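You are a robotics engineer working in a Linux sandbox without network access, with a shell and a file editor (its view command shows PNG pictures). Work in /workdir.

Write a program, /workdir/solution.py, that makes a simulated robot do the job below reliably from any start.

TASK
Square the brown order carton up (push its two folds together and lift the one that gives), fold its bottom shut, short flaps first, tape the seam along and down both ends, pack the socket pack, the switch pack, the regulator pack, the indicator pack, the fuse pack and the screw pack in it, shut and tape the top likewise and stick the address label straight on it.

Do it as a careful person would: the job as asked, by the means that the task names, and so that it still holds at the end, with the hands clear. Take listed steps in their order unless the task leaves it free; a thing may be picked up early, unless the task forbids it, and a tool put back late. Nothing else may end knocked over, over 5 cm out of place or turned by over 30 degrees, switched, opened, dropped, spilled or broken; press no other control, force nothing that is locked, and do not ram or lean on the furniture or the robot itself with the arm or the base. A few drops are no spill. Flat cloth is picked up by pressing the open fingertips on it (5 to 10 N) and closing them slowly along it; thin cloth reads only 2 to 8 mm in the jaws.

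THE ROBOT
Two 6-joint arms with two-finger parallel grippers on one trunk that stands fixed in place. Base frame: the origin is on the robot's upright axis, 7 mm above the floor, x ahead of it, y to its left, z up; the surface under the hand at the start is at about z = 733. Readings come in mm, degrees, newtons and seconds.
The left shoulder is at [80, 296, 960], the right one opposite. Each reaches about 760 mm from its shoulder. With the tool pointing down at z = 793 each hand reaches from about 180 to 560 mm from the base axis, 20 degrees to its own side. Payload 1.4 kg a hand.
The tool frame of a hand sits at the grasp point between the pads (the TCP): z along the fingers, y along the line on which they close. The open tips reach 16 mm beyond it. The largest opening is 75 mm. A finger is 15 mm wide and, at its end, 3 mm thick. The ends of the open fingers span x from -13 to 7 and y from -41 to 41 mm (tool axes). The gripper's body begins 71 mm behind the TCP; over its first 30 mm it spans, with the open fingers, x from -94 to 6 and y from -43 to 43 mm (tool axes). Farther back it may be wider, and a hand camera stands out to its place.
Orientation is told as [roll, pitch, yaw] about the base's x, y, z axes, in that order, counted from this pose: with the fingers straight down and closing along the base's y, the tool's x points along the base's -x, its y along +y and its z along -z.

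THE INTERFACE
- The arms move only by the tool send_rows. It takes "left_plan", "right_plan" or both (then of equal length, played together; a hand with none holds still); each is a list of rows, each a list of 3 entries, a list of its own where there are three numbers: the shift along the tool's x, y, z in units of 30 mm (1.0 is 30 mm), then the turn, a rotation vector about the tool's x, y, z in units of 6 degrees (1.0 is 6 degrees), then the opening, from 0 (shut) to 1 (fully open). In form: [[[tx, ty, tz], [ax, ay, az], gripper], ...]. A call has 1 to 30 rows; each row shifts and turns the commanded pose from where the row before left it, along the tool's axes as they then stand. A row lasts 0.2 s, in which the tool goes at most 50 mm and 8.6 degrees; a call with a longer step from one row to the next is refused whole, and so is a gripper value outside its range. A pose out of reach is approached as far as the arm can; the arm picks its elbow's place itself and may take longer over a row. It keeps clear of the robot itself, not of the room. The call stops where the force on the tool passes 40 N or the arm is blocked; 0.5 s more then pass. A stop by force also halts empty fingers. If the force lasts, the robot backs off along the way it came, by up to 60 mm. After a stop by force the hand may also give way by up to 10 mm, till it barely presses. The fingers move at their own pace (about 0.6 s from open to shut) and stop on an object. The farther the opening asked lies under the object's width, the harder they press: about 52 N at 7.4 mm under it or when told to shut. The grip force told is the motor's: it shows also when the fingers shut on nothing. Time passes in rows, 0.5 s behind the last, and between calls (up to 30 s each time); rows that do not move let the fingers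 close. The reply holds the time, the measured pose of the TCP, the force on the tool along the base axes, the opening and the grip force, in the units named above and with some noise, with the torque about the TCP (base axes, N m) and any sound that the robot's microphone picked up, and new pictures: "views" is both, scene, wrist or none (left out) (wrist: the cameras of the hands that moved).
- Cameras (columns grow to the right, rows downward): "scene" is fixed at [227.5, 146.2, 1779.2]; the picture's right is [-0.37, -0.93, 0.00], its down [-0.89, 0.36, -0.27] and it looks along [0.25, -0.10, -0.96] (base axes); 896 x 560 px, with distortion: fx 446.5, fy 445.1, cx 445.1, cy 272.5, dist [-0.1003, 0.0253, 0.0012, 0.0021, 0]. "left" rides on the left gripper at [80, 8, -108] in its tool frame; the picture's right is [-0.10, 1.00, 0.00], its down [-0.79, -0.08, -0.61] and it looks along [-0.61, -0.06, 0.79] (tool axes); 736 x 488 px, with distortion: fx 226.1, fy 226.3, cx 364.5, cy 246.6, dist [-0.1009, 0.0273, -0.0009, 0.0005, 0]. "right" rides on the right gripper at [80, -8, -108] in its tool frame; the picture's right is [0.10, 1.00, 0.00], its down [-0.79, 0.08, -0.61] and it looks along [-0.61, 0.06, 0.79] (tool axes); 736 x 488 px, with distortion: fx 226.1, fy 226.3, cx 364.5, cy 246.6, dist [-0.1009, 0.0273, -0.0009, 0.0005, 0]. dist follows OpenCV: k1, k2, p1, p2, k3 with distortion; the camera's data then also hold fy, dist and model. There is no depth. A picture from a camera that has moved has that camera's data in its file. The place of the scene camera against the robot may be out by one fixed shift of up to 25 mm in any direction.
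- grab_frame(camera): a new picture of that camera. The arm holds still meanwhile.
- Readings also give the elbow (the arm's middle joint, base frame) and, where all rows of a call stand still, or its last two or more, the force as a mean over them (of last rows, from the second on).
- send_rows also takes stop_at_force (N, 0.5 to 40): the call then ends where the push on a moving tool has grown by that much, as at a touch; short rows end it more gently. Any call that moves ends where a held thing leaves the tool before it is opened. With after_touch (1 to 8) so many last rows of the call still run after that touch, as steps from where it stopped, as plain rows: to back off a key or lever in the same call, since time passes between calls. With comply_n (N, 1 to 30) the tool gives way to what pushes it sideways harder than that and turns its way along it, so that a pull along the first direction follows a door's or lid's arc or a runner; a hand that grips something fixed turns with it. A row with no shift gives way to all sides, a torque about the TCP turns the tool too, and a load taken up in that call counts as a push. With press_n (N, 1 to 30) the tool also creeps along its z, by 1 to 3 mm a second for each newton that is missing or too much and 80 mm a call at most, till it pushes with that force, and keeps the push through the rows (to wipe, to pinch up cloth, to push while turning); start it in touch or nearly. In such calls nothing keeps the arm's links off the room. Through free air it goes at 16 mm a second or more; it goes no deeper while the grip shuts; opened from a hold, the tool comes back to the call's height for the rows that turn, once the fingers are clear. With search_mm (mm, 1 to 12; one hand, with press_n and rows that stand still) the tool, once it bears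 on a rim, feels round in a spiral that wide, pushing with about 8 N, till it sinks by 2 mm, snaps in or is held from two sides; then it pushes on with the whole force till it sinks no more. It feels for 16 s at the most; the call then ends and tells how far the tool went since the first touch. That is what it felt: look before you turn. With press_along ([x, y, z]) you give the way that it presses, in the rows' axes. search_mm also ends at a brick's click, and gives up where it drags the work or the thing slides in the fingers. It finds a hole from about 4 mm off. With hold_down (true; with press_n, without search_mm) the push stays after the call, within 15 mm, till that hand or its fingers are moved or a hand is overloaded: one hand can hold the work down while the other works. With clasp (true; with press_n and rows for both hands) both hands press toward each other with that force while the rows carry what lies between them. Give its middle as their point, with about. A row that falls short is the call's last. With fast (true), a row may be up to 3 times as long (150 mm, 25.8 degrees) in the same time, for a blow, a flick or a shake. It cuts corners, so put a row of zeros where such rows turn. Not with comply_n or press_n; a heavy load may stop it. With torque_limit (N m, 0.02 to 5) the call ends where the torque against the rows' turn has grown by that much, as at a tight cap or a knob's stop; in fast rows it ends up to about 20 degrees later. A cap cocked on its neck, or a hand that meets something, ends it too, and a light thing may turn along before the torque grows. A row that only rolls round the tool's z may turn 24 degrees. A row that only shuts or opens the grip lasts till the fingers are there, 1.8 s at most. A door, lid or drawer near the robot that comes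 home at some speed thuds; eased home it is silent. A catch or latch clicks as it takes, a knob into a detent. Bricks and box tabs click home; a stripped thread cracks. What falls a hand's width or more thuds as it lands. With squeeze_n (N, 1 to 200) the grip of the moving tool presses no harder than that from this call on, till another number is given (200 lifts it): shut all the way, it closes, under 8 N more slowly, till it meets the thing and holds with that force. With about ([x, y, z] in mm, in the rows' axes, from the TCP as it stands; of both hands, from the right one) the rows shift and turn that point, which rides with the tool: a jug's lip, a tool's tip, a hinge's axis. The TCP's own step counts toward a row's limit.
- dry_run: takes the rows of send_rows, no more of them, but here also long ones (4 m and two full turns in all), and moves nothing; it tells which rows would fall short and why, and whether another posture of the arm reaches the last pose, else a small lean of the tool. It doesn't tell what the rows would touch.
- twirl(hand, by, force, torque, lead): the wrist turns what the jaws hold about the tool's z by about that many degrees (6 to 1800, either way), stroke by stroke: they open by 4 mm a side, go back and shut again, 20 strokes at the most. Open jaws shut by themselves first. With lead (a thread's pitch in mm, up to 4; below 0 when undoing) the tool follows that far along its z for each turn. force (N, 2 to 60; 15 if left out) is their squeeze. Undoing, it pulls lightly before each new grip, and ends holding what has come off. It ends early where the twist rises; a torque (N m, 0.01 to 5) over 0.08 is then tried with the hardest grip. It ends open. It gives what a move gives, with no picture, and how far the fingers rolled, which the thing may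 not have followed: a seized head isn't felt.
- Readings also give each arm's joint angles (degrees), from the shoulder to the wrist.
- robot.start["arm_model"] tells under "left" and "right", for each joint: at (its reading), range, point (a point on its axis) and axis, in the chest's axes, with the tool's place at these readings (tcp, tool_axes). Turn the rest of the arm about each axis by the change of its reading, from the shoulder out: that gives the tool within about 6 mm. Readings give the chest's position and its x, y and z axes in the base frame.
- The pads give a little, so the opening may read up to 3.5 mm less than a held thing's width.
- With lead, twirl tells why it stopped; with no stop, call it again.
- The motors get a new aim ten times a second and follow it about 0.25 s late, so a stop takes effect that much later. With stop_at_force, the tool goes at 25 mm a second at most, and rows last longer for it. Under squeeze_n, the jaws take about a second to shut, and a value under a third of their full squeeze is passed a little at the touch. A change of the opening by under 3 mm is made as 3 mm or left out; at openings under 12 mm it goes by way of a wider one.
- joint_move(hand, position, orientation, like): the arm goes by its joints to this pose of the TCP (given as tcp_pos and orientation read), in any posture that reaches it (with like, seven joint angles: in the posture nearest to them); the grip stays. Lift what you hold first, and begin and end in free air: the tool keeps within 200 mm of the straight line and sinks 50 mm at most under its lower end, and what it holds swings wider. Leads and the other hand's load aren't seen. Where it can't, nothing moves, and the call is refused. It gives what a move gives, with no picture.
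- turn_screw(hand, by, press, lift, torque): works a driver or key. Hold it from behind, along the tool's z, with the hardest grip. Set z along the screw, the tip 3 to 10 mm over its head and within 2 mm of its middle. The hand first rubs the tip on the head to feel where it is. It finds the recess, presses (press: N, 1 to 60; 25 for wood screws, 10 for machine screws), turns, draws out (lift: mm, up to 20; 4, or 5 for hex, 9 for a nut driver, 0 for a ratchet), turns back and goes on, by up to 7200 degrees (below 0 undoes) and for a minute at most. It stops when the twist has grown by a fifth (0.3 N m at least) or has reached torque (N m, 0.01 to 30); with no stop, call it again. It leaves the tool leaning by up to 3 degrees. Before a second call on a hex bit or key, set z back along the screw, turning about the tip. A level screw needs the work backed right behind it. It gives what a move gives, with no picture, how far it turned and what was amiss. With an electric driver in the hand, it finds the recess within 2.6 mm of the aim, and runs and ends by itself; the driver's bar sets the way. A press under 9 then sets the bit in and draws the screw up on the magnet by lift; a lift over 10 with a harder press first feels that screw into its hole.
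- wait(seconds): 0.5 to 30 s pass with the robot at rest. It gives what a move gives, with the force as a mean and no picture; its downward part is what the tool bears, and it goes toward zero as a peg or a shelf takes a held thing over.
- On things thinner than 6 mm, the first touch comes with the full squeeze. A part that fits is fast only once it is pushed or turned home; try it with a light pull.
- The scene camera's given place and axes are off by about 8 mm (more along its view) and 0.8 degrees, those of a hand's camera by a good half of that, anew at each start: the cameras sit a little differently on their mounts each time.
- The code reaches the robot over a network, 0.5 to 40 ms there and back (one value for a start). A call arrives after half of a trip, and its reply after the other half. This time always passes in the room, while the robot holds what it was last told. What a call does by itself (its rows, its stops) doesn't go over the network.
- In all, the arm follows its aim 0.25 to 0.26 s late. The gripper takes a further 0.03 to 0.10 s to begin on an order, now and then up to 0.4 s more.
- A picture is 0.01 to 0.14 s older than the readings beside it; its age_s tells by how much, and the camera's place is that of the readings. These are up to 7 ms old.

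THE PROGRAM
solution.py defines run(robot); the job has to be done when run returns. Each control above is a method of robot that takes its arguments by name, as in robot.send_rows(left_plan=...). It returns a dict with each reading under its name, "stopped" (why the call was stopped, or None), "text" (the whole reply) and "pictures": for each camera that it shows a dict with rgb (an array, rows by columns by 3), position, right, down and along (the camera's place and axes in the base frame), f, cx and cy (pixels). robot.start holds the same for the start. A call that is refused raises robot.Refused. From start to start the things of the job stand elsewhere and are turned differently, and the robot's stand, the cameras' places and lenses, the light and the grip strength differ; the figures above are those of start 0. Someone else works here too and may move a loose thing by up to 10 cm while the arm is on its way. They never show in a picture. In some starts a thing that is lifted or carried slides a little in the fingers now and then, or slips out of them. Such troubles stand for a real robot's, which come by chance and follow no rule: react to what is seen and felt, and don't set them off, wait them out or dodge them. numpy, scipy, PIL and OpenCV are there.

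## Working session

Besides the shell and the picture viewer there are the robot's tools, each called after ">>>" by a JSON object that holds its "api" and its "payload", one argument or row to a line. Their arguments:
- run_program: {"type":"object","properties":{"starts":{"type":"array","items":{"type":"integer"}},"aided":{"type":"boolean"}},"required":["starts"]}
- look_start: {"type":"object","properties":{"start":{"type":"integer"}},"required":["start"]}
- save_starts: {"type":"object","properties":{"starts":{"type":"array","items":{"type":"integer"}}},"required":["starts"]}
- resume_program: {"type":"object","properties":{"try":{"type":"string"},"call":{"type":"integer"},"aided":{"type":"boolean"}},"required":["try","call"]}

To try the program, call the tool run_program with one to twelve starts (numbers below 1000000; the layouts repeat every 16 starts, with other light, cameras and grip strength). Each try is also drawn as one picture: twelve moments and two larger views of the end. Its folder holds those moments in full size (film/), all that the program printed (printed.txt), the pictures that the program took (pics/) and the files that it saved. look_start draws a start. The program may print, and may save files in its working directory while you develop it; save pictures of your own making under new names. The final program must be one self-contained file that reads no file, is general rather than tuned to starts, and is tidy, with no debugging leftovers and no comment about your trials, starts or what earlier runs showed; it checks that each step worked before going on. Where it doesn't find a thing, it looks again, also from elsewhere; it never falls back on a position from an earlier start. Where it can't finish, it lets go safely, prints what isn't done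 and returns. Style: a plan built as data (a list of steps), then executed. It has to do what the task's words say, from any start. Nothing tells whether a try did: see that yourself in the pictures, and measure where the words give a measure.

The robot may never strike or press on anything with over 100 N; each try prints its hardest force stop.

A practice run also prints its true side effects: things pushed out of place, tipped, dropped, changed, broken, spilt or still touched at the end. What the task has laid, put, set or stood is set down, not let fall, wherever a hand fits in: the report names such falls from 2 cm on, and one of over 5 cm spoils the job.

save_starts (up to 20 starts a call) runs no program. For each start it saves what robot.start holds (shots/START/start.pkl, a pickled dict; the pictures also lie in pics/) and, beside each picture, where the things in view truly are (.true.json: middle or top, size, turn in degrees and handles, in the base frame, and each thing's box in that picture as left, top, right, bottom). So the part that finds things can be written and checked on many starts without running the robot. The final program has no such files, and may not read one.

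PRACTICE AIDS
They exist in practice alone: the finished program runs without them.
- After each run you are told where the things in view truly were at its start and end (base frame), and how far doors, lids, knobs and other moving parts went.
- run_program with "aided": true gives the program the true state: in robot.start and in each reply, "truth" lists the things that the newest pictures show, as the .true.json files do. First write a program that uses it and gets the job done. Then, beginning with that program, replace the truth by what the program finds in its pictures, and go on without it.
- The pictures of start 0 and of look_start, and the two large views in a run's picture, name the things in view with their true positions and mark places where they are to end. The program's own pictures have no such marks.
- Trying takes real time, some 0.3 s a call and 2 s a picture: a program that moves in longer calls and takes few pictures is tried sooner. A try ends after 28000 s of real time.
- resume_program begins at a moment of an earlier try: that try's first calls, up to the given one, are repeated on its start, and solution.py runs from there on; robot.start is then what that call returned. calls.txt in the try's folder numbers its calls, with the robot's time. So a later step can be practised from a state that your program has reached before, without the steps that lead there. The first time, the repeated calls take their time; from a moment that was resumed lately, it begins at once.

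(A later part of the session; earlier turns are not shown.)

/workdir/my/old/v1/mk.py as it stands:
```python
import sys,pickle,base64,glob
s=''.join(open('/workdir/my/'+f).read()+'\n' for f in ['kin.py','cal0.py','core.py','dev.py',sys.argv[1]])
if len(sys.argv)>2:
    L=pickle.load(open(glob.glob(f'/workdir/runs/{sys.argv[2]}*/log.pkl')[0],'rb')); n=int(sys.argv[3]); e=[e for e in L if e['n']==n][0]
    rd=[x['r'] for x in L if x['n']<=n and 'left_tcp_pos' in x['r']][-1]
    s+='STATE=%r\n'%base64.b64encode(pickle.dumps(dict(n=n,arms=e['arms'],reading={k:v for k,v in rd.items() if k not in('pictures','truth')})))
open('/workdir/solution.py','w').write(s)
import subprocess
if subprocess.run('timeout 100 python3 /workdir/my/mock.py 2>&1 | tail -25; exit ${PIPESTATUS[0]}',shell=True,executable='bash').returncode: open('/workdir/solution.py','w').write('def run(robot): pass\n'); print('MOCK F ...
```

```bash
cd /workdir; cat src/d_world.py src/e_job.py
```

```text
# ---------------------------------------------------------------- the things of the job

PACKS = {"socket pack": ("green", (50, 62, 44)), "switch pack": ("navy", (50, 62, 44)),
         "regulator pack": ("orange", (50, 60, 42)), "indicator pack": ("red", (48, 60, 28)),
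         "fuse pack": ("yellow", (48, 60, 32)), "screw pack": ("white", (40, 55, 30))}
# The carton, outside: half its length and width, its board, and a flap's length.
LONG, WIDE, BOARD, FLAP = 113.5, 78.5, 3.5, 75.0
# How high the short flaps' creases lie over the table.
UPTURNED_RIM, UPRIGHT_RIM = 178.0, 106.0
# The length of the table; a wall stands at its right end.
TABLE = 1400


def pack_shape(colour, size):
    x, y, z = size
    return [(colour, block(-x / 2, x / 2, -y / 2, y / 2, z - .1 if colour == "white" else 0, z))]


def lying_carton(opening):
    """The carton on its front wall, top flaps towards x; its end walls stand at the opening angle."""
    c, s = cs(opening)
    inner = [vec(110, BOARD), vec(-110, BOARD), vec(-110 - 150 * c, BOARD + 150 * s), vec(110 - 150 * c, BOARD + 150 * s)]
    walls = []
    for a, b, half in zip(inner, inner[1:] + inner[:1], (128.5, 125, 128.5, 125)):
        out = BOARD * unit(vec(a[1] - b[1], b[0] - a[0]))
        walls.append(("brown", prism([a, b, b + out, a + out], -half, half)[..., [2, 0, 1]]))
    return walls


def standing_carton(rim, opening, *folds):
    """The carton with four flaps up, folded by these angles: the left, right, far and near one."""
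    parts = [block(-WIDE, WIDE, -LONG, LONG, 0, BOARD)] if rim == UPRIGHT_RIM else []
    for side, fold in zip((90, -90, 0, 180), folds):
        out, half, height = (LONG, WIDE, rim) if side % 180 else (WIDE, LONG, rim + BOARD)
        flap = block(-BOARD / 2, BOARD / 2, BOARD - half, half - BOARD, 0, FLAP) @ rot(EY, -fold).T
        parts += [solid @ rot(EZ, side).T for solid in (block(out - BOARD, out, -half, half, 0, height),
                                                        flap + (out - BOARD / 2, 0, height))]
    return [("brown", solid - solid[..., :1] * cs(opening)[0] * EY) for solid in parts]


def tipped_carton():
    """The carton on its back wall, its shut bottom towards x."""
    return [("brown", block(-100, 85, -LONG, LONG, 0, 2 * WIDE))]


# The carton's shape, and what shapes it at first, after each quarter turn away from the robot.
STANCES = [(lying_carton, (90,)), (partial(standing_carton, UPTURNED_RIM), (90, 0, 0, 0, 0)),
           (tipped_carton, ()), (partial(standing_carton, UPRIGHT_RIM), (90, 0, 0, 0, 0))]
LYING, UPTURNED, TIPPED, UPRIGHT = range(4)
GUN_BULK = [(-45, 0, 30, 16), (-10, 0, 30, 16), (103, 0, 30, 28), (153, 0, 30, 28), (103, 50, 30, 28),
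            (153, 50, 30, 28), (195, -15, 27, 25), (233, -33, 15, 14), (233, -33, 45, 14)]


def gun_shape():
    """The tape gun on its side, from the middle of its handle: head, roll, hub and handle."""
    return [(None, prism([(50, -30), (247, -45), (247, -19), (150, 50)], 0, 54)),
            ("amber", prism(disc(128.5, 25, 53), 5.5, 54.5)), ("scarlet", prism(disc(128.5, 25, 33), 54, 55)),
            ("scarlet", block(-59.5, 67, -10, 10, 15, 44.5))]


def feeder_shape():
    """The feeder, from the middle of its label, whose free end lies towards -x."""
    return [(None, block(-33, 85, -60, 60, 0, 75)), ("white", block(-57, 57, -38, 38, 75.4, 75.5))]


def board_shape():
    return [("white", block(0, 70, -210, 210, 0, 450))]


class World:
    """Where the things are, as far as the hands' cameras have shown."""

    def __init__(self, arms):
        self.arms, self.level, self.grey, self.limits = arms, 741.0, {}, colours()
        self.carton, self.stance = Thing("carton", self, lying_carton, (0, 0, 0, 2)), LYING
        self.gun = Thing("tape gun", self, gun_shape, weight=(4.5, vec(115, 15, 26)), bulk=GUN_BULK)
        self.feeder = Thing("label feeder", self, feeder_shape)
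        self.board = Thing("board", self, board_shape)
        self.packs = [Thing(name, self, partial(pack_shape, colour, (x, y, z)), weight=(.8, z / 2 * EZ),
                            bulk=[(i * (x / 2 - 11), j * (y / 2 - 11), 14, 14) for i in (-1, 1) for j in (-1, 1)])
                      for name, (colour, (x, y, z)) in PACKS.items()]
        self.things = [self.carton, self.gun, self.feeder, *self.packs]
        self.corner = NOTHING

    def pose(self, x):
        return vec(x[0], x[1], self.level), rot(EZ, x[2])

    def tabletop(self, *bounds):
        """A block in the axes of the table, counted from its near left corner."""
        origin, axes = self.pose(self.corner)
        return origin + block(*bounds) @ axes.T

    def brinks(self):
        return [self.tabletop(-500, 0, -1800, 200), self.tabletop(-500, 900, -20, 400)]

    def solids(self, *without):
        standing = [thing for thing in (*self.things, self.board) if thing not in without and thing.holder is None]
        return [self.tabletop(-600, 900, -TABLE - 300, -TABLE - 20, 0, 900),
                *(solid for thing in standing for _, solid in thing.parts())]

    def learn_colours(self, views):
        spots = GRID[65:165:2, 80:330:2] + self.level * EZ
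        for hand, arm in self.arms.items():
            own = [view for view in views if view.arm is arm]
            tint = np.median([view.tint() for view in own], 0)
            shades = np.vstack([lookup(view.rgb, pixels)[lookup(view.free, pixels) > .9]
                                for view in own for pixels in [view.project(spots)]]) / tint
            self.grey[hand] = tint * np.median(shades.max(1)[shades.min(1) > .75 * shades.max(1)])
        self.balance(views)
        green, brown = (np.median(hue_image(np.vstack([view.rgb[view.mask[colour] > 0][::9] / view.grey
                                                       for view in views])[None])[0], 0) for colour in ("green", "brown"))
        self.limits = colours(float(np.clip(green[0] - 119, -9, 9)), float(brown[1]))
        self.balance(views)

    def balance(self, views):
        for view in views:
            view.balance(self.grey[view.arm.hand], self.limits)
        return views

    def adjust(self, residuals, x, spread, noise, rounds):
        """Fits both arms' trims together with some further unknowns."""
        left, right = self.arms.values()

        def whole(y):
            left.trim, right.trim = y[:21].copy(), y[21:42].copy()
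            return residuals(y[42:])

        y, r = solve(whole, np.concatenate([left.trim, right.trim, x]), np.concatenate([TRIM_SPREAD, TRIM_SPREAD, spread]),
                     noise, rounds, np.concatenate([TRIM, TRIM, x]))
        return y[42:], r

    def trim_roughly(self, views):
        marks = [landmark(views, colour) for colour in ("green", "yellow", "red", "orange")]

        def residuals(x):
            poses = {view: view.pose() for view in views}
            return 226 * np.concatenate([unit((point - poses[view][0]) @ poses[view][1]) - ray
                                         for point, (_, sights) in zip(x.reshape(-1, 3), marks) for view, ray in sights])

        x = np.concatenate([point for point, _ in marks])
        for noise in (15, 4):
            x, r = self.adjust(residuals, x, np.tile((60, 60, 8), len(marks)), noise, 3)

    def trim_finely(self, views, things, radii):
        for radius in radii:
            matches = [(view, k, match) for view in views for k, thing in enumerate(things)
                       for match, _ in [edges(view, thing, self.things, radius)] if len(match[0])]

            def residuals(x):
                self.level, halos = x[-1], x[3::4]
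                for thing, values in zip(things, x[:-1].reshape(-1, 4)):
                    thing.x[:3] = values[:3]
                poses, corners = {view: view.pose() for view in views}, [thing.corners() for thing in things]
                return np.concatenate([misses(poses[view], corners[k], match) - halos[k]
                                       for view, k, match in matches])

            x = vec(*np.ravel([(*thing.x[:3], 0) for thing in things]), self.level)
            r = self.adjust(residuals, x, vec(*(20, 20, 10, .2) * len(things), 20), max(.8, radius / 5), 2)[1]
        return r

    def spot(self, thing, views, known, exact=True):
        """Searches the whole table for a thing, away from those known; gives how well it fits."""
        allowed = np.ones(GRID.shape[:2], np.uint8)
        for other in known:
            for _, solid in other.parts() if other is not thing else ():
                paint(allowed, solid, 0)
        if thing is not self.board:
            paint(allowed, np.vstack([self.board.corners(), self.board.corners() + 400 * EX]), 0)
        layers = {colour: self.level + solid[..., 2].max() for colour, solid in thing.build(*thing.x[3:]) if colour}
        yaws = range(-180, 180, 6) if thing is self.gun else range(-90, 90, 6)
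        if thing is self.board:
            layers, yaws, allowed = {"white": self.level + 10}, range(-24, 25, 3), allowed * (GRID[..., 0] > 540)
        places, fits = search(thing, views, layers, yaws, cv2.erode(allowed, np.ones((7, 7)))), []
        thing.x[:3] = places[0]
        if not exact:
            return None
        for place in places:
            for turn in (0, 90) if thing in self.packs else (0,):
                thing.x[:3] = place + turn * EZ
                fits.append((refine(thing, views, known), list(thing.x)))
        fit, thing.x[:] = max(fits)
        return fit

    def find_corner(self, views):
        """The table's near edge and its ends: the lines along which the picture changes most."""
        chart = np.log(overhead(views, "white", self.level) + .2)
        middles = np.array([thing.corners().mean(0) for thing in self.things])

        def contrast(point, inward, span):
            if ((middles - point) @ inward).min() < 15:
                return -np.inf
            line = point + np.arange(*span, 12)[:, None] * cross(EZ, inward)
            inner, outer = lookup(chart, np.array([np.maximum(line, (140, -999, 0)) + side * inward - GRID[0, 0]
                                                   for side in (4, -4)])[..., 1::-1] / CELL) * 255
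            return np.clip(inner - outer, -.1, .15).sum()

        _, near, yaw = max((contrast(near * EX, heading(yaw), (-450, 650)), near, yaw)
                           for near in range(150, 460, 3) for yaw in np.arange(-22, 22, .5))
        along = heading(yaw + 90)
        ends = [near * EX + ((middles - near * EX) @ along).min() * along - spare * along for spare in range(190, 320, 3)]
        right = max(ends, key=lambda end: contrast(end, along, (-650, -20))
                    + sum(abs(contrast(end + TABLE * along, -along, (x, x + 200))) for x in (20, 220, 420)))
        self.corner = right + TABLE * along + yaw * EZ

    def turn_carton_right(self, views):
        """Of the flat carton's two like turns, takes the one that has its flaps' slits in the right place."""
        origin, axes = self.carton.pose()
        other = vec(*(origin - 150 * axes[:, 1])[:2], wrap(self.carton.x[2] + 180), 2)

        def slits(x):
            origin, axes = self.carton.pose(x)
            points = origin + np.array([[(t, u, 11) for u in range(-56, -23)] for t in (-110, -90, -70, 70, 90, 110)]) @ axes.T
            lines = [line for view in views for pixels in [view.project(points)]
                     for line in lookup(view.rgb, pixels)[..., 0][lookup(view.free, pixels).min(1) > .5]]
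            return np.mean([line.min() / (np.median(line) + 1e-6) for line in lines])

        self.carton.x = min(self.carton.x, other, key=slits)

    def survey(self, views):
        self.learn_colours(views)
        self.trim_roughly(views)
        self.spot(self.board, views, [], False)
        for i, thing in enumerate(self.things):
            self.spot(thing, views, self.things[:i], False)
        self.turn_carton_right(views)
        self.trim_finely(views, self.things, (14, 8, 5))
        self.turn_carton_right(views)
        fits = {thing: self.spot(thing, views, self.things) for thing in self.things[1:]}
        r = self.trim_finely(views, [self.carton, *(thing for thing in fits if fits[thing] > .25)], (4, 3))
        self.spot(self.board, views, [], False)
        self.find_corner(views)
        return fits, r

    def find_carton(self, views):
        cover(self.carton, views, "brown", vec(25, 25, 12, 20, 30, 30, 30, 30)[:len(self.carton.x)])
        return refine(self.carton, views, self.things)

    def stand(self, stance, place):
        self.stance, (self.carton.build, shape) = stance, STANCES[stance]
        self.carton.x = vec(*place[:3], *shape)

    def find(self, thing, views, anywhere=True):
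        """Looks for a thing where it was and then everywhere; tells whether it was found."""
        before = thing.x.copy()
        if thing is self.carton:
            fit = self.find_carton(views)
        else:
            fit = refine(thing, views, self.things, (12, 6, 3))
            near = fit, list(thing.x)
            if fit < .6 and anywhere:
                fit, thing.x[:] = max(near, (self.spot(thing, views, self.things) - .1, list(thing.x)))
        note(self, thing, before, fit)  #DEV
        found = fit >= .3 and (anywhere or abs(thing.x - before)[:3].max() < 12)
        if not found:
            thing.x = before
        return found


# ---------------------------------------------------------------- getting about and looking

BODY = block(-100, 145, -425, 425, 600, 890)
HOME = (-10, 0, 90, 60, 90, 0)
VIAS = [HOME, (-30, 10, 90, 10, 60, 0), (15, -10, 80, 50, 90, 0)]
# Postures that show the table from many sides, so that the arms' own errors come out.
SURVEY = [(12, 14, 147, -34, 43, 58), (52, -16, 136, 17, 110, 49), (4, 30, 101, -8, 24, 91), (4, 36, 91, 79, 55, 77),
          (-23, 27, 110, 73, 64, 33), (21, 30, 83, 39, 51, 13), (-19, 40, 78, 67, 26, -78), (-34, -12, 142, -5, 22, -67),
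          (-23, 9, 137, -21, 48, -63), (23, 30, 87, 55, 52, -107), (44, -15, 137, 49, 116, -108)]
OVERVIEW = [(20, -8, 112, 60, 128, -96), (40, 9, 70, 79, 119, -101), (1, 14, 50, 78, 118, -79)]


class Job(Rig):
    """The robot together with what it knows of the room."""

    def __init__(self, robot):
        super().__init__(robot)
        self.world = World(self.arm)
        self.station = self.gun_home = None

    def other(self, hand):
        return self.right if hand == "left" else self.left

    def scene(self, *without):
        return Scene([BODY, self.world.tabletop(0, 900, -1700, 50, -60, 0), *self.world.solids(*without)])

    def ease(self, hand, ways, scene, skip=TIP_BALLS):
        """How well some poses suit the arm: the least of its room and of twice its joints' slack."""
        arm = self.arm[hand]
        ease = 2 * min(map(arm.slack, ways))
        return ease - 100 if ease < 0 else min(ease, *(scene.room(arm.balls(way)[skip:ARM_BALLS]) for way in ways))

    def easiest(self, hand, make, options, *without):
        """Of the options for a function that makes ways, the first that suits well, or else the best."""
        scene, best = self.scene(*without), (-np.inf, None)
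        for option in options:
            best = max(best, (self.ease(hand, make(*option), scene), option), key=lambda pair: pair[0])
            if best[0] >= 16:
                break
        if best[0] < 8 or VERBOSE: print('  !ease', hand, round(best[0]), best[1])  #DEV
        return make(*best[1])

    def route(self, hand, goal, others):
        """The shortest chain of joint moves that keeps clear of the room and of the other arm's balls."""
        arm, scene = self.arm[hand], self.scene()
        ends = [arm.goal.but(force=NOTHING), goal]
        vias = [end.but(up * EZ - back * end.R[:, 2]) for end in ends for up, back in ((60, 0), (150, 0), (40, 80))]
        vias += [arm.posture(arm.joints(end) - lift) for end in ends for lift in vec((0, 20, 0, 0, 0, 0), (0, 45, 0, 0, 0, 0))]
        nodes = ends + [via.but(grip=goal.grip) for via in vias + list(map(arm.posture, VIAS)) if arm.slack(via) > 1]
        joints = list(map(arm.joints, nodes))

        def room(way):
            spheres = arm.balls(way.but(grip=goal.grip if norm(way.p - arm.goal.p) > 70 else None))
            return min(scene.room(spheres), apart(spheres, others) - 15)

        tight = [(end.p, room(end)) for end in ends]

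        @lru_cache(None)
        def spare(i, j):
            ways = map(arm.posture, np.linspace(joints[i], joints[j], 3 + int(length(i, j) / 3)))
            return min(room(way) - min(22, *(min(had, 16) + .12 * norm(way.p - p) - 4 for p, had in tight)) for way in ways)

        def length(i, j):
            return norm((joints[i] - joints[j]) * (1, 1, 1, .6, .5, .4))

        chains = [(0, *between, 1) for count in range(3) for between in itertools.permutations(range(2, len(nodes)), count)]
        best = (-np.inf, None)
        for stops in sorted(chains, key=lambda stops: sum(map(length, stops, stops[1:])) + 5 * len(stops)):
            best = max(best, (min(map(spare, stops, stops[1:])), stops))
            if best[0] >= 0:
                break
        if best[0] < 0 or tight[1][1] < 5: print('  !route', hand, round(best[0]), best[1], [round(t[1]) for t in tight], goal.point)  #DEV
        if best[0] < -25:
            raise Trouble(f"the {hand} hand has no free way")
        return [nodes[i] for i in best[1][1:]]

    def travel(self, **goals):
        """Through free air; both hands go at once where they cannot meet."""
        where = {hand: arm.balls(arm.goal) for hand, arm in self.arm.items()}
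        paths = {}
        for hand in sorted(goals, key=lambda hand: -apart(self.arm[hand].balls(goals[hand]), where[self.other(hand).hand])):
            arm = self.arm[hand]
            pace = (28, 4.5) if arm.load[0] > 2 else (38, 6.8)
            paths[hand] = arm.swing(self.route(hand, goals[hand], where[self.other(hand).hand]), *pace)
            where[hand] = arm.balls(goals[hand])
        if len(paths) == 2 and all(apart(*(self.arm[hand].balls(path[min(i, len(path) - 1)]) for hand, path in paths.items())) > 40
                                   for i in range(max(map(len, paths.values())))):
            self.play(paths)
        else:
            for hand, path in paths.items():
                self.play({hand: path})
        self.check_arrival(*goals)

    def check_arrival(self, *hands):
        for hand in hands:
            if norm(self.arm[hand].point() - self.arm[hand].goal.point) > 18:
                raise Trouble(f"the {hand} hand is held up")

    def go_home(self, *hands):
        self.travel(**{hand: self.arm[hand].posture(HOME) for hand in hands})

    def shoot(self, *hands):
        pictures = self.pictures(hands)
        return [View(pictures[hand], self.arm[hand], self.other(hand)) for hand in hands]

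    def views(self, *hands):
        return self.world.balance(self.shoot(*hands))

    def gaze(self, hand, target):
        """A pose from which the hand's camera looks down on the target."""
        line = (target - shoulder(hand)) * (1, 1, 0)
        radius = np.clip(norm(line) - 310, 150, 280)
        eye = shoulder(hand) * (1, 1, 0) + unit(line) * radius + (self.world.level + 390) * EZ
        return Way(eye, aim(bearing(line), min(76, bearing((norm(line) - radius, eye[2] - target[2])) + 16)), CAMERA, 75)

    def behold(self, thing):
        """Views of a thing from both empty hands."""
        hands = [hand for hand, arm in self.arm.items() if not arm.load[0]]
        self.travel(**{hand: self.gaze(hand, thing.corners().mean(0)) for hand in hands})
        return self.views(*hands)

    def overview(self):
        views, hands = [], [hand for hand, arm in self.arm.items() if not arm.load[0]]
        for q in OVERVIEW:
            self.travel(**{hand: self.arm[hand].posture(q, 75) for hand in hands})
            views += self.views(*hands)
        return views

    def find(self, thing, views=None):
        """Finds a thing in these views, or from over it, or else from all round."""
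        if not any(self.world.find(thing, look()) for look in
                   [lambda: views] * bool(views) + [partial(self.behold, thing), self.overview]):
            raise Trouble(f"the {thing.name} is nowhere to be seen")

    def approach(self, thing, hand, way):
        """Goes to a pose beside a thing and makes sure that the thing is still there."""
        before = thing.x.copy()
        self.travel(**{hand: way})
        if not self.world.find(thing, self.views(hand), False):
            self.find(thing)
            if abs(thing.x - before).max() > 15:
                raise Trouble(f"the {thing.name} lies elsewhere now")
            self.travel(**{hand: way})


def survey(job):
    views = []
    job.swing(**{hand: arm.posture(HOME, 75) for hand, arm in job.arm.items()})
    for q in SURVEY + OVERVIEW:
        job.swing(**{hand: arm.posture(q) for hand, arm in job.arm.items()})
        views += job.shoot(*HANDS)
    job.world.survey(views)
    job.station = choose_station(job.world)
    for arm in job.arm.values():
        arm.rest()


def choose_station(world):
    """Where the carton is worked on: between the arms, well on the table and clear of the feeder."""
    edge = world.corner[:2] @ cs(world.corner[2]) / cs(world.corner[2])[0]
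    x = np.clip(edge + 110, 425, 460)
    return vec(x, max(10, *(y + 300 - max(0, far - x - 100) for far, y, _ in world.feeder.corners())), 0)
```

```bash
cd /workdir; cat src/f_things.py; cat my/mk.py my/dev.py my/x2.py
```

```text
# ---------------------------------------------------------------- taking things and setting them down

def hover(way):
    return way.but(38 * EZ - 30 * way.R[:, 2], grip=min(75, way.grip + 36))


def grasp_ease(job, hand, grasp, x, scene):
    way = grasp.on(*job.world.pose(x)).but(grip=min(75, grasp.grip + 20))
    ease = job.ease(hand, [way, hover(way)], scene)
    return ease if ease < 0 else min(ease, job.ease(hand, [way.but(8 * EZ)], scene, 0))


def usable(job, hand, thing, grasps, *places, least=5):
    """Those grasps that suit the thing where it lies and at these places, the easy ones first."""
    scene = job.scene(thing)
    eases = [min(grasp_ease(job, hand, grasp, x, scene) for x in (thing.x, *places)) for grasp in grasps]
    return [grasps[i] for i in sorted(range(len(grasps)), key=lambda i: -min(eases[i], 12)) if eases[i] >= least]


def holds(arm, width):
    return -5 < arm.width - width < 4.5


def reseat(thing):
    """Tells the arm where the weight and the bulk of what it holds now are."""
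    seat, (weight, middle) = thing.seat(), thing.weight
    thing.holder.load = weight, (middle - seat.p) @ seat.R
    thing.holder.cargo = np.column_stack([(thing.bulk[:, :3] - seat.p) @ seat.R, thing.bulk[:, 3]])


def part_with(thing):
    """Notes that the thing is out of the hand, about where the hand had it."""
    origin, axes = thing.pose()
    thing.holder.load, thing.holder.cargo = (0, NOTHING), np.zeros((0, 4))
    thing.holder, thing.x = None, vec(*origin[:2], bearing(axes[:, 0]))


def take(job, hand, thing, grasp, squeeze):
    arm = job.arm[hand]
    job.approach(thing, hand, hover(grasp.on(*thing.pose())))
    way = grasp.on(*thing.pose())
    job.move(14, **{hand: [hover(way).but(-20 * EZ), way.but(grip=min(75, way.grip + 20))]})
    job.jaws(hand, 0, 6, squeeze_n=squeeze)
    miss = arm.point() - way.point  #DEV
    if not holds(arm, grasp.grip):
        raise Trouble(f"the jaws closed to {arm.width:.0f} mm on the {thing.name}")
    thing.holder, thing.grasp, thing.source, thing.x = arm, grasp, thing.x, np.zeros(3)
    reseat(thing)
    job.move(14, **{hand: hover(way).but(grip=0)})
    print('   took', thing.name, 'miss', miss, 'width', arm.width, terr(thing, now()))  #DEV
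    check_hold(thing)


def check_hold(thing):
    if not holds(thing.holder, thing.grasp.grip):
        raise Trouble(f"the {thing.name} has slipped")


def gauge_seat(job, thing, views):
    """Measures how the thing sits between the jaws."""
    before = thing.x.copy()
    fit = refine(thing, views, job.world.things, (14, 8, 4, 3))
    note(job.world, thing, before, fit)  #DEV
    if fit < .15:
        thing.x = before
    reseat(thing)


def release(job, thing, play):
    """Opens the jaws by so much."""
    arm = thing.holder
    check_hold(thing)
    part_with(thing)
    job.jaws(arm.hand, 0, 1)
    job.jaws(arm.hand, min(75, thing.grasp.grip + play), squeeze_n=200)


def put(job, thing, x):
    hand, way = thing.holder.hand, thing.seat().but(grip=0).on(*job.world.pose(x))
    job.travel(**{hand: hover(way).but(grip=0)})
    job.move(12, **{hand: [way.but(30 * EZ), way.but(4 * EZ), way.but(EZ), way.but(-2 * EZ)]})
    print('   down', job.arm[hand].point() - way.point, terr(thing, now()))  #DEV
    job.check_arrival(hand)
    release(job, thing, 20)
    job.move(20, **{hand: hover(way).but(grip=None)})


def berths(job, hand, thing, turns, room):
    """Free places for the thing within the hand's reach: first those with that much room around them."""
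    world = job.world
    gap, inside = gaps([*work_zone(job), *world.solids(thing)]), gaps(world.brinks())
    outline = np.vstack([np.linspace(solid[0], np.roll(solid[0], 1, 0), 4).reshape(-1, 3) for _, solid in thing.build()])
    places = []
    for azimuth, turn in itertools.product(SIDE[hand] * np.arange(-24, 80, 3), turns):
        middles, axes = shoulder(hand) + np.arange(220, 530, 12)[:, None] * heading(azimuth), rot(EZ, azimuth + turn)
        free = np.minimum(gap(middles[:, None] + outline @ axes.T).min(1), inside(middles + axes @ thing.weight[1]) - 25)
        places += [(-min(had, room), -k, abs(azimuth), *middle[:2], azimuth + turn)
                   for k, (middle, had) in enumerate(zip(middles, free)) if had >= 8]
    return [vec(*place[3:]) for place in sorted(places)]


def berth(job, hand, thing, grasps, later, turns, room):
    """One of the grasps, and a free place to take the thing to, at which one of the later grasps suits."""
    scene = job.scene(thing)
    for x in berths(job, hand, thing, turns, room):
        if any(grasp_ease(job, hand, grasp, x, scene) >= 11 for grasp in later):
            for grasp in grasps[:4]:
                if grasp_ease(job, hand, grasp, x, scene) >= 9:
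                    return grasp, x
    raise Trouble(f"there is no free place for the {thing.name}")


def in_the_way(job, thing):
    return gaps(work_zone(job))(thing.corners()).min() < 2


# ---------------------------------------------------------------- the tape gun

# To carry the gun, the hand's camera is on the side of the handle's end; to tape, on that of the roll.
CARRYING = [Way(vec(along, 0, 24), aim(0, pitch), grip=20) for pitch, along in ((90, 30), (78, 32), (66, 35), (55, 38))]
TAPING = [Way(vec(35, 0, 24), aim(180, 105), grip=20)]


def park_gun(job):
    """Leaves the gun beside the work, turned so that the hand can take it for taping."""
    gun = job.world.gun
    if not in_the_way(job, gun) and usable(job, "right", gun, TAPING):
        return
    grasp, x = berth(job, "right", gun, usable(job, "right", gun, CARRYING + TAPING, least=2), TAPING,
                     range(72, 289, 12), 30)
    print('  park', x)  #DEV
    take_gun(job, grasp)
    put(job, gun, x)
    job.find(gun, job.views("right"))


def take_gun(job, grasp):
    gun = job.world.gun
    try:
        take(job, "right", gun, grasp, 200)
    finally:
        if job.gun_home is None and gun.holder:
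            job.gun_home = gun.source


def return_gun(job):
    gun = job.world.gun
    if not usable(job, "right", gun, CARRYING + TAPING, job.gun_home, least=0):
        grasp, x = berth(job, "right", gun, usable(job, "right", gun, CARRYING + TAPING, least=2), CARRYING[2:3],
                         (90, -90, 78, -78), 30)
        take_gun(job, grasp)
        put(job, gun, x)
    for grasp in usable(job, "right", gun, CARRYING + TAPING, job.gun_home, least=0)[:1]:
        take_gun(job, grasp)
        put(job, gun, job.gun_home)
        job.find(gun, job.views("right"))
    if norm((gun.x - job.gun_home)[:2]) > 20 or abs(wrap(gun.x[2] - job.gun_home[2])) > 10:
        raise Trouble("the tape gun is not back in its place")


# ---------------------------------------------------------------- the packs

PACK_SQUEEZE = 14
# Where each pack goes in the carton (across, along, over the table), and the fingers' pitch and lean there.
SLOTS = {"socket pack": (33, 14, 7, 91, 11), "switch pack": (-29, 14, 7, 91, -9),
         "regulator pack": (33, -53, 7, 67, 11), "indicator pack": (-29, -53, 7, 67, -8),
         "fuse pack": (30, 8, 49, 89, 9), "screw pack": (-27, 8, 49, 89, -5)}


def pack_grasps(pack, pitches, azimuths=(90, -90), skews=(0,), back=-5, depth=26):
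    x, y, z = PACKS[pack.name][1]
    return [Way(max(9, z - depth) * EZ - back * heading(azimuth), aim(azimuth + skew, pitch), TIP, x if azimuth % 180 else y)
            for skew in skews for pitch in pitches for azimuth in azimuths]


def packing_grasps(pack):
    pitch = SLOTS[pack.name][3]
    return pack_grasps(pack, [pitch], back=7 if pitch < 80 else -5, depth=15)


def draw_in(job, pack):
    """Pulls a pack that is out of easy reach nearer, with a fingertip on its top."""
    world, height = job.world, PACKS[pack.name][1][2]
    gap = gaps([*world.solids(pack), *world.brinks()])
    line = (pack.pose()[0] - shoulder("left")) * (1, 1, 0)
    corners = pack.corners()
    pulls = [far * heading(bearing(-line) + turn) for far in (30, 50, 70, 90, 110) for turn in range(-90, 91, 15)]
    pulls = [pull for pull in pulls if gap(corners + pull).min() >= 12
             and gap(corners + np.linspace(pull / 4, pull, 6)[:, None]).min() >= 4]
    if not pulls:
        raise Trouble(f"the {pack.name} is hemmed in")
    pull = min(pulls, key=lambda pull: max(400, norm(line + pull)) - min(30, gap(corners + pull).min()))

    def stroke(pitch, roll):
        top = Way(pack.pose()[0] + (height + 2) * EZ + 6 * unit(pull), aim(bearing(line), pitch, roll), TIP, 0)
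        return [top.but(40 * EZ - 30 * unit(line)), top.but(10 * EZ), top, top.but(force=-3 * EZ),
                top.but(pull / 8, force=unit(pull) - 3 * EZ), top.but(pull, force=unit(pull) - 3 * EZ),
                top.but(pull), top.but(pull + 45 * EZ)]

    options = [(pitch, roll) for pitch in (60, 50, 42, 35, 30) for roll in (0, 90, -90)]
    job.approach(pack, "left", job.easiest("left", stroke, options)[0].but(grip=75))
    ways = job.easiest("left", stroke, options)
    job.travel(left=ways[0])
    job.move(10, left=ways[1:])
    pack.x[:2] += pull[:2]
    job.jaws("left", 75)
    job.find(pack, job.views("left"))


def ready(job, pack):
    """Sees to it that the pack lies beside the work, where the hand can take it for packing."""
    for _ in range(5):
        if not in_the_way(job, pack) and usable(job, "left", pack, packing_grasps(pack)):
            return
        grasps = usable(job, "left", pack, pack_grasps(pack, (85, 70, 58, 48, 100, 112), (90, -90, 0, 180))
                        + pack_grasps(pack, (70, 58, 48), skews=(12, -12)))
        if not grasps:
            print('  draw', pack.name, pack.x)  #DEV
            draw_in(job, pack)
            continue
        grasp, x = berth(job, "left", pack, grasps, packing_grasps(pack), (-90, 90, 0, 180), 28)
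        print('  stage', pack.name, pack.x, x)  #DEV
        take(job, "left", pack, grasp, PACK_SQUEEZE)
        put(job, pack, x)
    raise Trouble(f"the {pack.name} is out of reach")


def gather_packs(job, only_in_the_way):
    for pack in sorted(job.world.things[3:], key=lambda pack: norm(pack.pose()[0] - shoulder("left"))):
        if in_the_way(job, pack) or not only_in_the_way:
            ready(job, pack)


def stow(job, name):
    world = job.world
    pack, carton = next(pack for pack in world.packs if pack.name == name), world.carton
    across, along, height, _, lean = SLOTS[name]
    if pack not in world.things:
        return
    place_carton(job, packing_place(job), 30, 10, False)
    ready(job, pack)
    grasp = usable(job, "left", pack, packing_grasps(pack))[0]
    take(job, "left", pack, grasp, PACK_SQUEEZE)

    def way(up, share):
        tilt = 14 + share * (lean - 14)
        axes = rot(EY, -tilt) @ rot(EZ, 0 if grasp.R[1, 0] > 0 else 180)
        origin = vec(18 + share * (across - 18), along, height + 25 * abs(cs(tilt)[1]) + up)
        return pack.seat().but(grip=0).on(origin, axes).on(*carton.pose())

    job.travel(left=way(205 - height, 0), right=job.gaze("right", carton.pose()[0] - 150 * EY))
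    views = job.views(*HANDS)
    gauge_seat(job, pack, views)
    before = carton.x.copy()
    job.find(carton, views)
    if abs(carton.x - before)[:3].max() > 20:
        raise Trouble("the carton stands elsewhere now")
    ways = [way(190 - height, 0), way(110 - height, .55), way(58 - .6 * height, 1), way(3, 1), way(-2, 1)]
    print('  slot', [round(job.ease('left', [w], job.scene())) for w in ways], round(job.left.slack(way(205 - height, 0))), job.left.joints(ways[-1]).round())  #DEV
    job.move(12, left=ways)
    release(job, pack, 7)
    world.things.remove(pack)
    job.move(16, left=[way.but(grip=None) for way in ways[2::-1]] + [ways[0].but(10 * EZ, grip=75)])
    peek(job, *HANDS)  #DEV
"""mk.py [last=N] [tries=N] [from=run_start:step,...] [extra=file] [mock=layouts] | final"""
import sys,pickle,base64,glob,subprocess
A=dict(a.split('=') if '=' in a else (a,1) for a in sys.argv[1:])
s=''.join(open(f).read() for f in sorted(glob.glob('/workdir/src/*.py')))
if 'final' in A:
    s=''.join(l for l in s.splitlines(True) if not l.rstrip().endswith('#DEV')); compile(s,'s','exec'); open('/workdir/solution.py','w').write(s); sys.exit()
s+=open('/workdir/my/dev.py').read()+'LAST=%s\n'%A.get('last',99)
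if 'tries' in A: s+='TRIES=%s\n'%A['tries']
if 'first' in A: s+='FIRST=%s\n'%A['first']
if 'extra' in A: s+=open('/workdir/my/'+A['extra']).read()
for k in A['from'].split(',') if 'from' in A else []:
    r,i=k.split(':'); st=[x for x in pickle.load(open(f'/workdir/runs/{r}/log.pkl','rb'))['states'] if x['next']==int(i)][0]
    s+='STATES.append(%r)\n'%base64.b64encode(pickle.dumps(st)); print('resume',r,'call',st['n'])
compile(s,'s','exec'); open('/workdir/solution.py','w').write(s)
if 'mock' in A: subprocess.run('OMP_NUM_THREADS=1 timeout 500 python3 /workdir/my/mock.py '+A['mock'].replace(',',' '),shell=True)

# ======== dev wrapper
import builtins, pickle, base64, io, time, resource, types
np.set_printoptions(precision=0,suppress=True,linewidth=200,formatter={'float':lambda v:'%.0f'%v})
VERBOSE=False
_out=open('out.txt','w'); _tr=open('trace.txt','w')
def print(*a): builtins.print(SPY.n,*a,file=_out,flush=True); builtins.print(SPY.n,*a,file=_tr,flush=True)
def trace(tag,*a): builtins.print(SPY.n,'    ',tag,*['%.1f'%v for v in a],angles(),file=_tr,flush=True)
def peek(job,*hands): job.shoot(*hands)
def snap(job): job.take(job.robot.send_rows(left_plan=[[[0,0,0],[0,0,0],job.left.grip/75]],views='scene')); SPY.log.append(dict(n=SPY.n,truth=now()))
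class Spy:
    def __init__(s,robot): s.robot=robot; s.n=0; s.start=s.last=robot.start; s.Refused=robot.Refused; s.T={t['name']:t for t in robot.start.get('truth') or []}; s.log=[]; s.job=None; s.pic=0
    def __getattr__(s,name):
        def call(**kw):
            r=getattr(s.robot,name)(**kw); s.n+=1; s.last=r
            extra=[l[:150] for l in r['text'].split('\n') if l and not l.startswith(('time','left_','right_','chest','truth','pictures','stops so far')) and 'joints allow' not in l and len(l)<400 and '.png' not in l]
            if extra and all(l.startswith('heard: rip') for l in extra): trace(str(extra))
            elif extra and not r.get('pictures'): print('  >>',extra)
            for t in r.get('truth') or []: s.T[t['name']]=t
            return r
        return call
def now(): return {t['name']:t for t in SPY.last.get('truth') or []}
def angles():
    return ' '.join(''.join(w[0] for w in n.split()[3:5])+'%d'%round(t['now']) for n,t in sorted(now().items(),key=lambda k:k[0][::-1]) if 'now' in t and abs(t['now'])>1.5 and 'back wall' not in n and 'right wall' not in n)
def tpose(T,thing):
    t=T.get({'carton':'brown order carton','tape gun':'red tape gun','label feeder':'address label'}.get(thing.name,thing.name))
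    if t is None: return None
    c,y=vec(*t['centre']),t['yaw']
    if thing.name=='carton': return vec(*(c+heading(y+90)*(0,76.75,28.5,-76.75)[thing.world.stance])[:2],y+90)
    if thing.name=='tape gun': return vec(*(c-rot(EZ,y)@vec(93,18.5,0))[:2],y)
    return vec(*c[:2],y+90*(thing.name=='label feeder'))
def togauge(p,g): return vec(*(rot(EZ,g[2])[:2,:2]@(p[:2]-(450,100))+(450,100)+g[:2]),p[2]+g[2])
def gauge(W,T):
    th=[t for t in W.packs+[W.carton,W.feeder] if tpose(T,t) is not None]; A=np.array([tpose(T,t) for t in th]); B=np.array([t.x[:2] for t in th])
    g=solve(lambda g:(np.array([togauge(a,g)[:2] for a in A])-B).ravel(),vec(*np.median(B-A[:,:2],0),0),vec(30,30,2),3,6)[0]
    return vec(*g,W.level-T['socket pack']['foot_top_z'][0])
def terr(thing,T):
    p=tpose(T,thing); g=getattr(thing.world,'gauge',None)
    if p is None or g is None: return ''
    if thing.holder:
        o,A=thing.pose(); t=T[{'tape gun':'red tape gun'}.get(thing.name,thing.name)]; c=vec(*togauge(vec(*t['centre']),g)[:2],t['centre'][2]+g[3])
        return 'held err %s'%((o+A@(vec(93,18.5,29) if thing.name=='tape gun' else thing.weight[1])-c)@A)
    e=thing.x[:3]-togauge(p,g); e[2]=wrap(e[2],180); return 'err %s'%e
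def note(world,thing,before,fit):
    e=terr(thing,now()); d=(thing.x-before)[:3]
    line=('   see',thing.name.split()[0],thing.x,'d',d,'%.2f'%fit,e,angles() if thing.name=='carton' else '')
    big=fit<.35 or abs(d).max()>7 or thing.name=='carton' or (e and max(abs(int(v)) for v in e[e.index('[')+1:-1].split())>5)
    print(*line) if big else builtins.print(SPY.n,*line,file=_tr,flush=True)
class _P(pickle.Pickler):
    def persistent_id(s,o):
        if isinstance(o,Spy): return 'SPY'
        if isinstance(o,(type,types.FunctionType)) and o is not partial and globals().get(o.__name__) is o: return o.__name__
class _U(pickle.Unpickler):
    def persistent_load(s,k): return globals()[k]
def dumps(o): f=io.BytesIO(); _P(f).dump(o); return f.getvalue()
def loads(b): return _U(io.BytesIO(b)).load()
def _pictures(job,hands,old=Rig.pictures):
    P=old(job,hands); heard,job.heard=job.heard,''
    SPY.log.append(dict(n=SPY.n,job=dumps(job),truth=now(),pictures={h:{k:v for k,v in p.items() if k!='rgb'} for h,p in P.items()})); job.heard=heard
    return P
Rig.pictures=_pictures
STATES=[]; LAST=99; FIRST=None
def before(job,i): pass
def after(job): pass
def run(robot):
    global SPY
    SPY=Spy(robot); plan=make_plan(); first=0; t0=time.time(); saved=[]
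    if STATES:
        st=min((pickle.loads(base64.b64decode(s)) for s in STATES),key=lambda s:abs(s['time']-robot.start['time'])+sum(abs(s['tcp'][h]-robot.start[h+'_tcp_pos']).max() for h in HANDS))
        job,first,SPY.n=loads(st['job']),st['next'] if FIRST is None else FIRST,st['n']
        print('resumed',round(st['time']-robot.start['time'],1),[st['tcp'][h]-robot.start[h+'_tcp_pos'] for h in HANDS])
        for a in job.arm.values(): a.read(robot.start)
    else: job=Job(SPY)
    SPY.job=job
    try:
        for i,step in list(enumerate(plan))[first:LAST+1]:
            SPY.step=i; print('==',i,step[0],'t%d real %d'%(SPY.last['time'],time.time()-t0)); before(job,i)
            if not carry_out(job,step): print('FAILED'); return
            if i==0 and SPY.T:
                W=job.world; W.gauge=gauge(W,SPY.T); print('  gauge',W.gauge,'corner',W.corner,'station',job.station,*[terr(t,SPY.T)[4:] for t in W.things])
            job.heard=''; saved.append(dict(job=dumps(job),next=i+1,n=SPY.n,time=SPY.last['time'],tcp={h:a.told[0] for h,a in job.arm.items()}))
        after(job)
    except SystemExit: pass
    finally:
        print('== end t%d real %d'%(SPY.last['time'],time.time()-t0)); pickle.dump(dict(states=saved,shots=SPY.log),open('log.pkl','wb'))
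def walls():
    T=now(); g=lambda n:vec(*T.get('brown order carton '+n,{}).get('centre',(0,0,0)))
    d=g('left top flap')-g('left bottom flap'); return '%s %s turn %d'%(g('left wall'),g('right wall'),bearing((d[0],-d[2])))
def before(job,i):
    world, carton = job.world, job.world.carton; stance=LYING
    spot, far, middle = CLASPS[stance]
    start, end = carton.x[:3].copy(), job.station + (spot[2] - middle - spot[0]) * EX
    def clasp(turn, up=0, push=0, gap=0):
        (c, s), (inward, slant), way = cs(turn), cs(22 + turn / 11), rot(EY, 19 + .97 * turn) @ EX
        point = vec(spot[0], 0, spot[2] * c + (far - spot[0]) * s + up)
        hands = {"left": (tool(way * slant - inward * EY, -way), PAD, 62), "right": R or (tool(way * slant + inward * EY, -way), PAD, 62)}
        return {hand: Way(point + side * (LONG + gap) * EY, *hands[hand], -side * push * EY)
                .on(*world.pose(start + (end - start) * turn / 90)) for hand, side in SIDE.items()}
    def follow(speed, *clasps):
        job.move(speed, 4, **{hand: [ways[hand] for ways in clasps] for hand in HANDS})
    def tell(): print(*[a.point()-a.goal.point for a in job.arm.values()],angles(),walls(),vec(*SPY.last['left_contact_force']),vec(*SPY.last['right_contact_force']))
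    R=None
    job.travel(**clasp(0, gap=28))
    follow(8, clasp(0, gap=-2),clasp(0, push=7),clasp(0,18,7)); tell()
    for up in (50,65,80,100): follow(8,clasp(0,up,7)); tell()
    follow(8,clasp(0,18,7)); tell()
    for turn in (20,24,26,28,30,40):
        follow(10,clasp(turn,30,7)); tell(); snap(job)
        if int(walls().split()[-1])<turn-12: break
    raise SystemExit
```

```bash
cd /workdir; cat my/mock.py my/last.sh my/ed.py; cat my/old/v1/e12.py; ls runs | tail -12
```

```text
"""Flow mock: beliefs are true, arms follow their goals."""
import sys,os,pickle,resource,time
src=open('/workdir/solution.py').read()
for L in [int(a) for a in sys.argv[1:]]:
    os.makedirs(f'/tmp/mock{L}',exist_ok=True); os.chdir(f'/tmp/mock{L}')
    exec(compile(src,'/workdir/solution.py','exec')); STATES=[]; TRIES=1; VERBOSE=os.environ.get('V')
    def to_rpy(R): M=R@DOWN; return [bearing((M[2,2],M[2,1])),-math.degrees(math.asin(np.clip(M[2,0],-1,1))),bearing(M[:,0])]
    class Mock:
        class Refused(Exception): pass
        def __init__(s): s.start=pickle.load(open(f'/workdir/shots/{L}/start.pkl','rb')); s.r=dict(s.start,stopped=None,text='',pictures={}); s.r.pop('truth',0); s.start=dict(s.r)
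        def send_rows(s,**k):
            for h,a in SPY.job.arm.items():
                for t,r,g in k.get(h+'_plan',[]):
                    assert np.linalg.norm(t)*30<=50 and np.linalg.norm(r)*6<=8.6; s.r[h+'_grip_width']=g*75
                if h+'_plan' in k:
                    q=a.q_goal+(ik(h,*a.sent)-a.q_goal)*FLEX/(1+FLEX); p,R=fk(h,q)
                    if h=='right' and norm(a.goal.force)>14: p=p+10*unit(a.goal.force)
                    s.r[h+'_tcp_pos'],s.r[h+'_orientation']=p.tolist(),to_rpy(R); n=len(k[h+'_plan'])
            return s.wait(.2*n+.5)
        def wait(s,seconds): s.r['time']+=seconds; SPY.job.heard='rip,'*18+'snap'; return dict(s.r)
        def joint_move(s,**k): return s.wait(1)
    def _survey(W,views):
        W.level,X,tr,W.board.x,W.corner=pickle.load(open(f'/tmp/cal{L}.pkl','rb'))
        for t,x in zip(W.things,X): t.x=x
        for a,x in zip(W.arms.values(),tr): a.trim=x
    World.survey=_survey; World.find=lambda *a,**k:True; World.balance=lambda s,v:v; holds=lambda *a:True; refine=lambda *a,**k:1; note=lambda *a:0; cover=lambda *a,**k:0
    Job.shoot=lambda s,*h:(s.pictures(h),list(h))[1]
    if os.path.exists('/workdir/my/mockx.py'): exec(open('/workdir/my/mockx.py').read())
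    def _play(job,paths,old=Rig.play,**k):
        if SPY.step:
            W=job.world; S={'body':Scene([BODY]),'wall':Scene(W.solids()[:1]),'table':Scene([W.tabletop(0,900,-1700,0,-60,0)]),**{t.name:Scene([s for _,s in t.parts()]) for t in W.things+[W.board] if not t.holder and not(t is W.carton and make_plan()[SPY.step][1] in(fold_flaps,square_up,bring_carton,roll_over))}}; worst={}
            for i in range(max(map(len,paths.values()))):
                B={h:a.balls(paths[h][min(i,len(paths[h])-1)] if h in paths else a.goal) for h,a in job.arm.items()}
                v={'hands':apart(*B.values())-10}
                for h in paths:
                    for n,sc in S.items():
                        if sc.room(B[h][4:ARM_BALLS])<2: j=min(range(4,ARM_BALLS),key=lambda j:sc.room(B[h][j:j+1])); v[f'{h[0]}{j}-{n}']=sc.room(B[h][j:j+1])
                for n,x in v.items(): worst[n]=min(worst.get(n,99),x)
            bad={n:round(x) for n,x in worst.items() if x<2 and n not in('r6-tape gun','r7-tape gun','l4-carton')}
            seen=job.__dict__.setdefault('bad',{}); bad={n:x for n,x in bad.items() if x<seen.get((SPY.step,n),9)-2}; seen.update({(SPY.step,n):x for n,x in bad.items()})
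            if bad: print('  !near',*['%s %d'%k for k in sorted(bad.items(),key=lambda k:k[1])[:3]])
        return old(job,paths,**k)
    Rig.play=_play
    try: run(Mock())
    finally:
        step=''; builtins.print('--- layout',L); shown=0
        for l in open('out.txt'):
            l=l.rstrip().split(' ',1)[1]
            if l.startswith('=='): step=l.split()[1]
            if (os.environ.get('V') or not l.startswith(('== ','   ','  stage')) or step=='end') and shown<int(os.environ.get('N',30)): builtins.print(step,l[:170]); shown+=1
#!/bin/bash
# usage: last.sh [cam] [cols] [width] [crop]
P=$(ls /workdir/runs | tail -1 | cut -d_ -f1)
for D in /workdir/runs/${P}_start${S:-*}; do echo $D; cut -c1-${W:-200} $D/out.txt | tail -${N:-60}; grep -A12 Traceback $D/printed.txt | tail -8; done
[ -n "$1" ] && python3 /workdir/my/mont.py /workdir/my/m.png ${2:-3} ${3:-600} $4 $(ls /workdir/runs/${P}_start${S:-*}/pics/*.png | grep -E "$1" | grep -v /000_)
exit 0
import glob
def sub(f,a,b,n=1):
    f=glob.glob(f'/workdir/src/{f}*')[0] if len(f)==1 else f
    s=open(f).read(); assert a in s,(f,a); open(f,'w').write(s.replace(a,b) if n==0 else s.replace(a,b,n))
def cut(f,a,z,b):
    """replace from a up to (not incl.) z"""
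    f=glob.glob(f'/workdir/src/{f}*')[0]; s=open(f).read(); i=s.index(a); j=s.index(z,i+1) if z else len(s); open(f,'w').write(s[:i]+b+s[j:])
def clasp_way(hand,M,C,f=0,gap=0,beta=12,up=0,t=10,g=.7):
    s=SIDE[hand]; X,Y,Z=C.T; c,n=cs(t); e=Y*c-Z*n; cb,sb=cs(beta)
    return Way(M-s*(113.5+gap)*X+up*Z,tool(s*X*cb+e*sb,-e),(5,0,15),g,s*f*X)
def main(b):
    K=lambda M,a,f=7,gap=0:{h:clasp_way(h,M,rot(-X,a)@C,f,gap) for h in HANDS}
    O,C=carton(b); X=C[:,0]; M=O+78.5*EZ
    b.swing(**K(M+EZ*120,0,0,40))
    b.move(**K(M,0,0,30)); b.move(8,**K(M,0,0,-2)); b.move(**K(M,0)); b.show('clasp')
    H=lambda a:734+78.5*cs(a)[0]+128.5*cs(a)[1]
    b.move(10,**K(M+EZ*20,0)); b.angles()
    M0=M; C=rot(EZ,-90); X=C[:,0]
    for a in(10,20,35,50,70,90):
        M=M0+(vec(430,0,0)-M0)*a/90; M[2]=H(a)+18
        b.move(10,4,**K(M,a)); b.angles()
    b.show('turned'); b.pic()
    b.move(5,**K(M-EZ*18,90)); b.angles(); b.move(**K(M-EZ*18,90,0)); b.move(8,**K(M-EZ*18,90,0,30)); b.pic(); b.angles()
063_start5
064_start13
064_start5
064_start9
065_start13
065_start5
065_start9
066_start13
067_start13
068_start13
069_start9
070_start9
```

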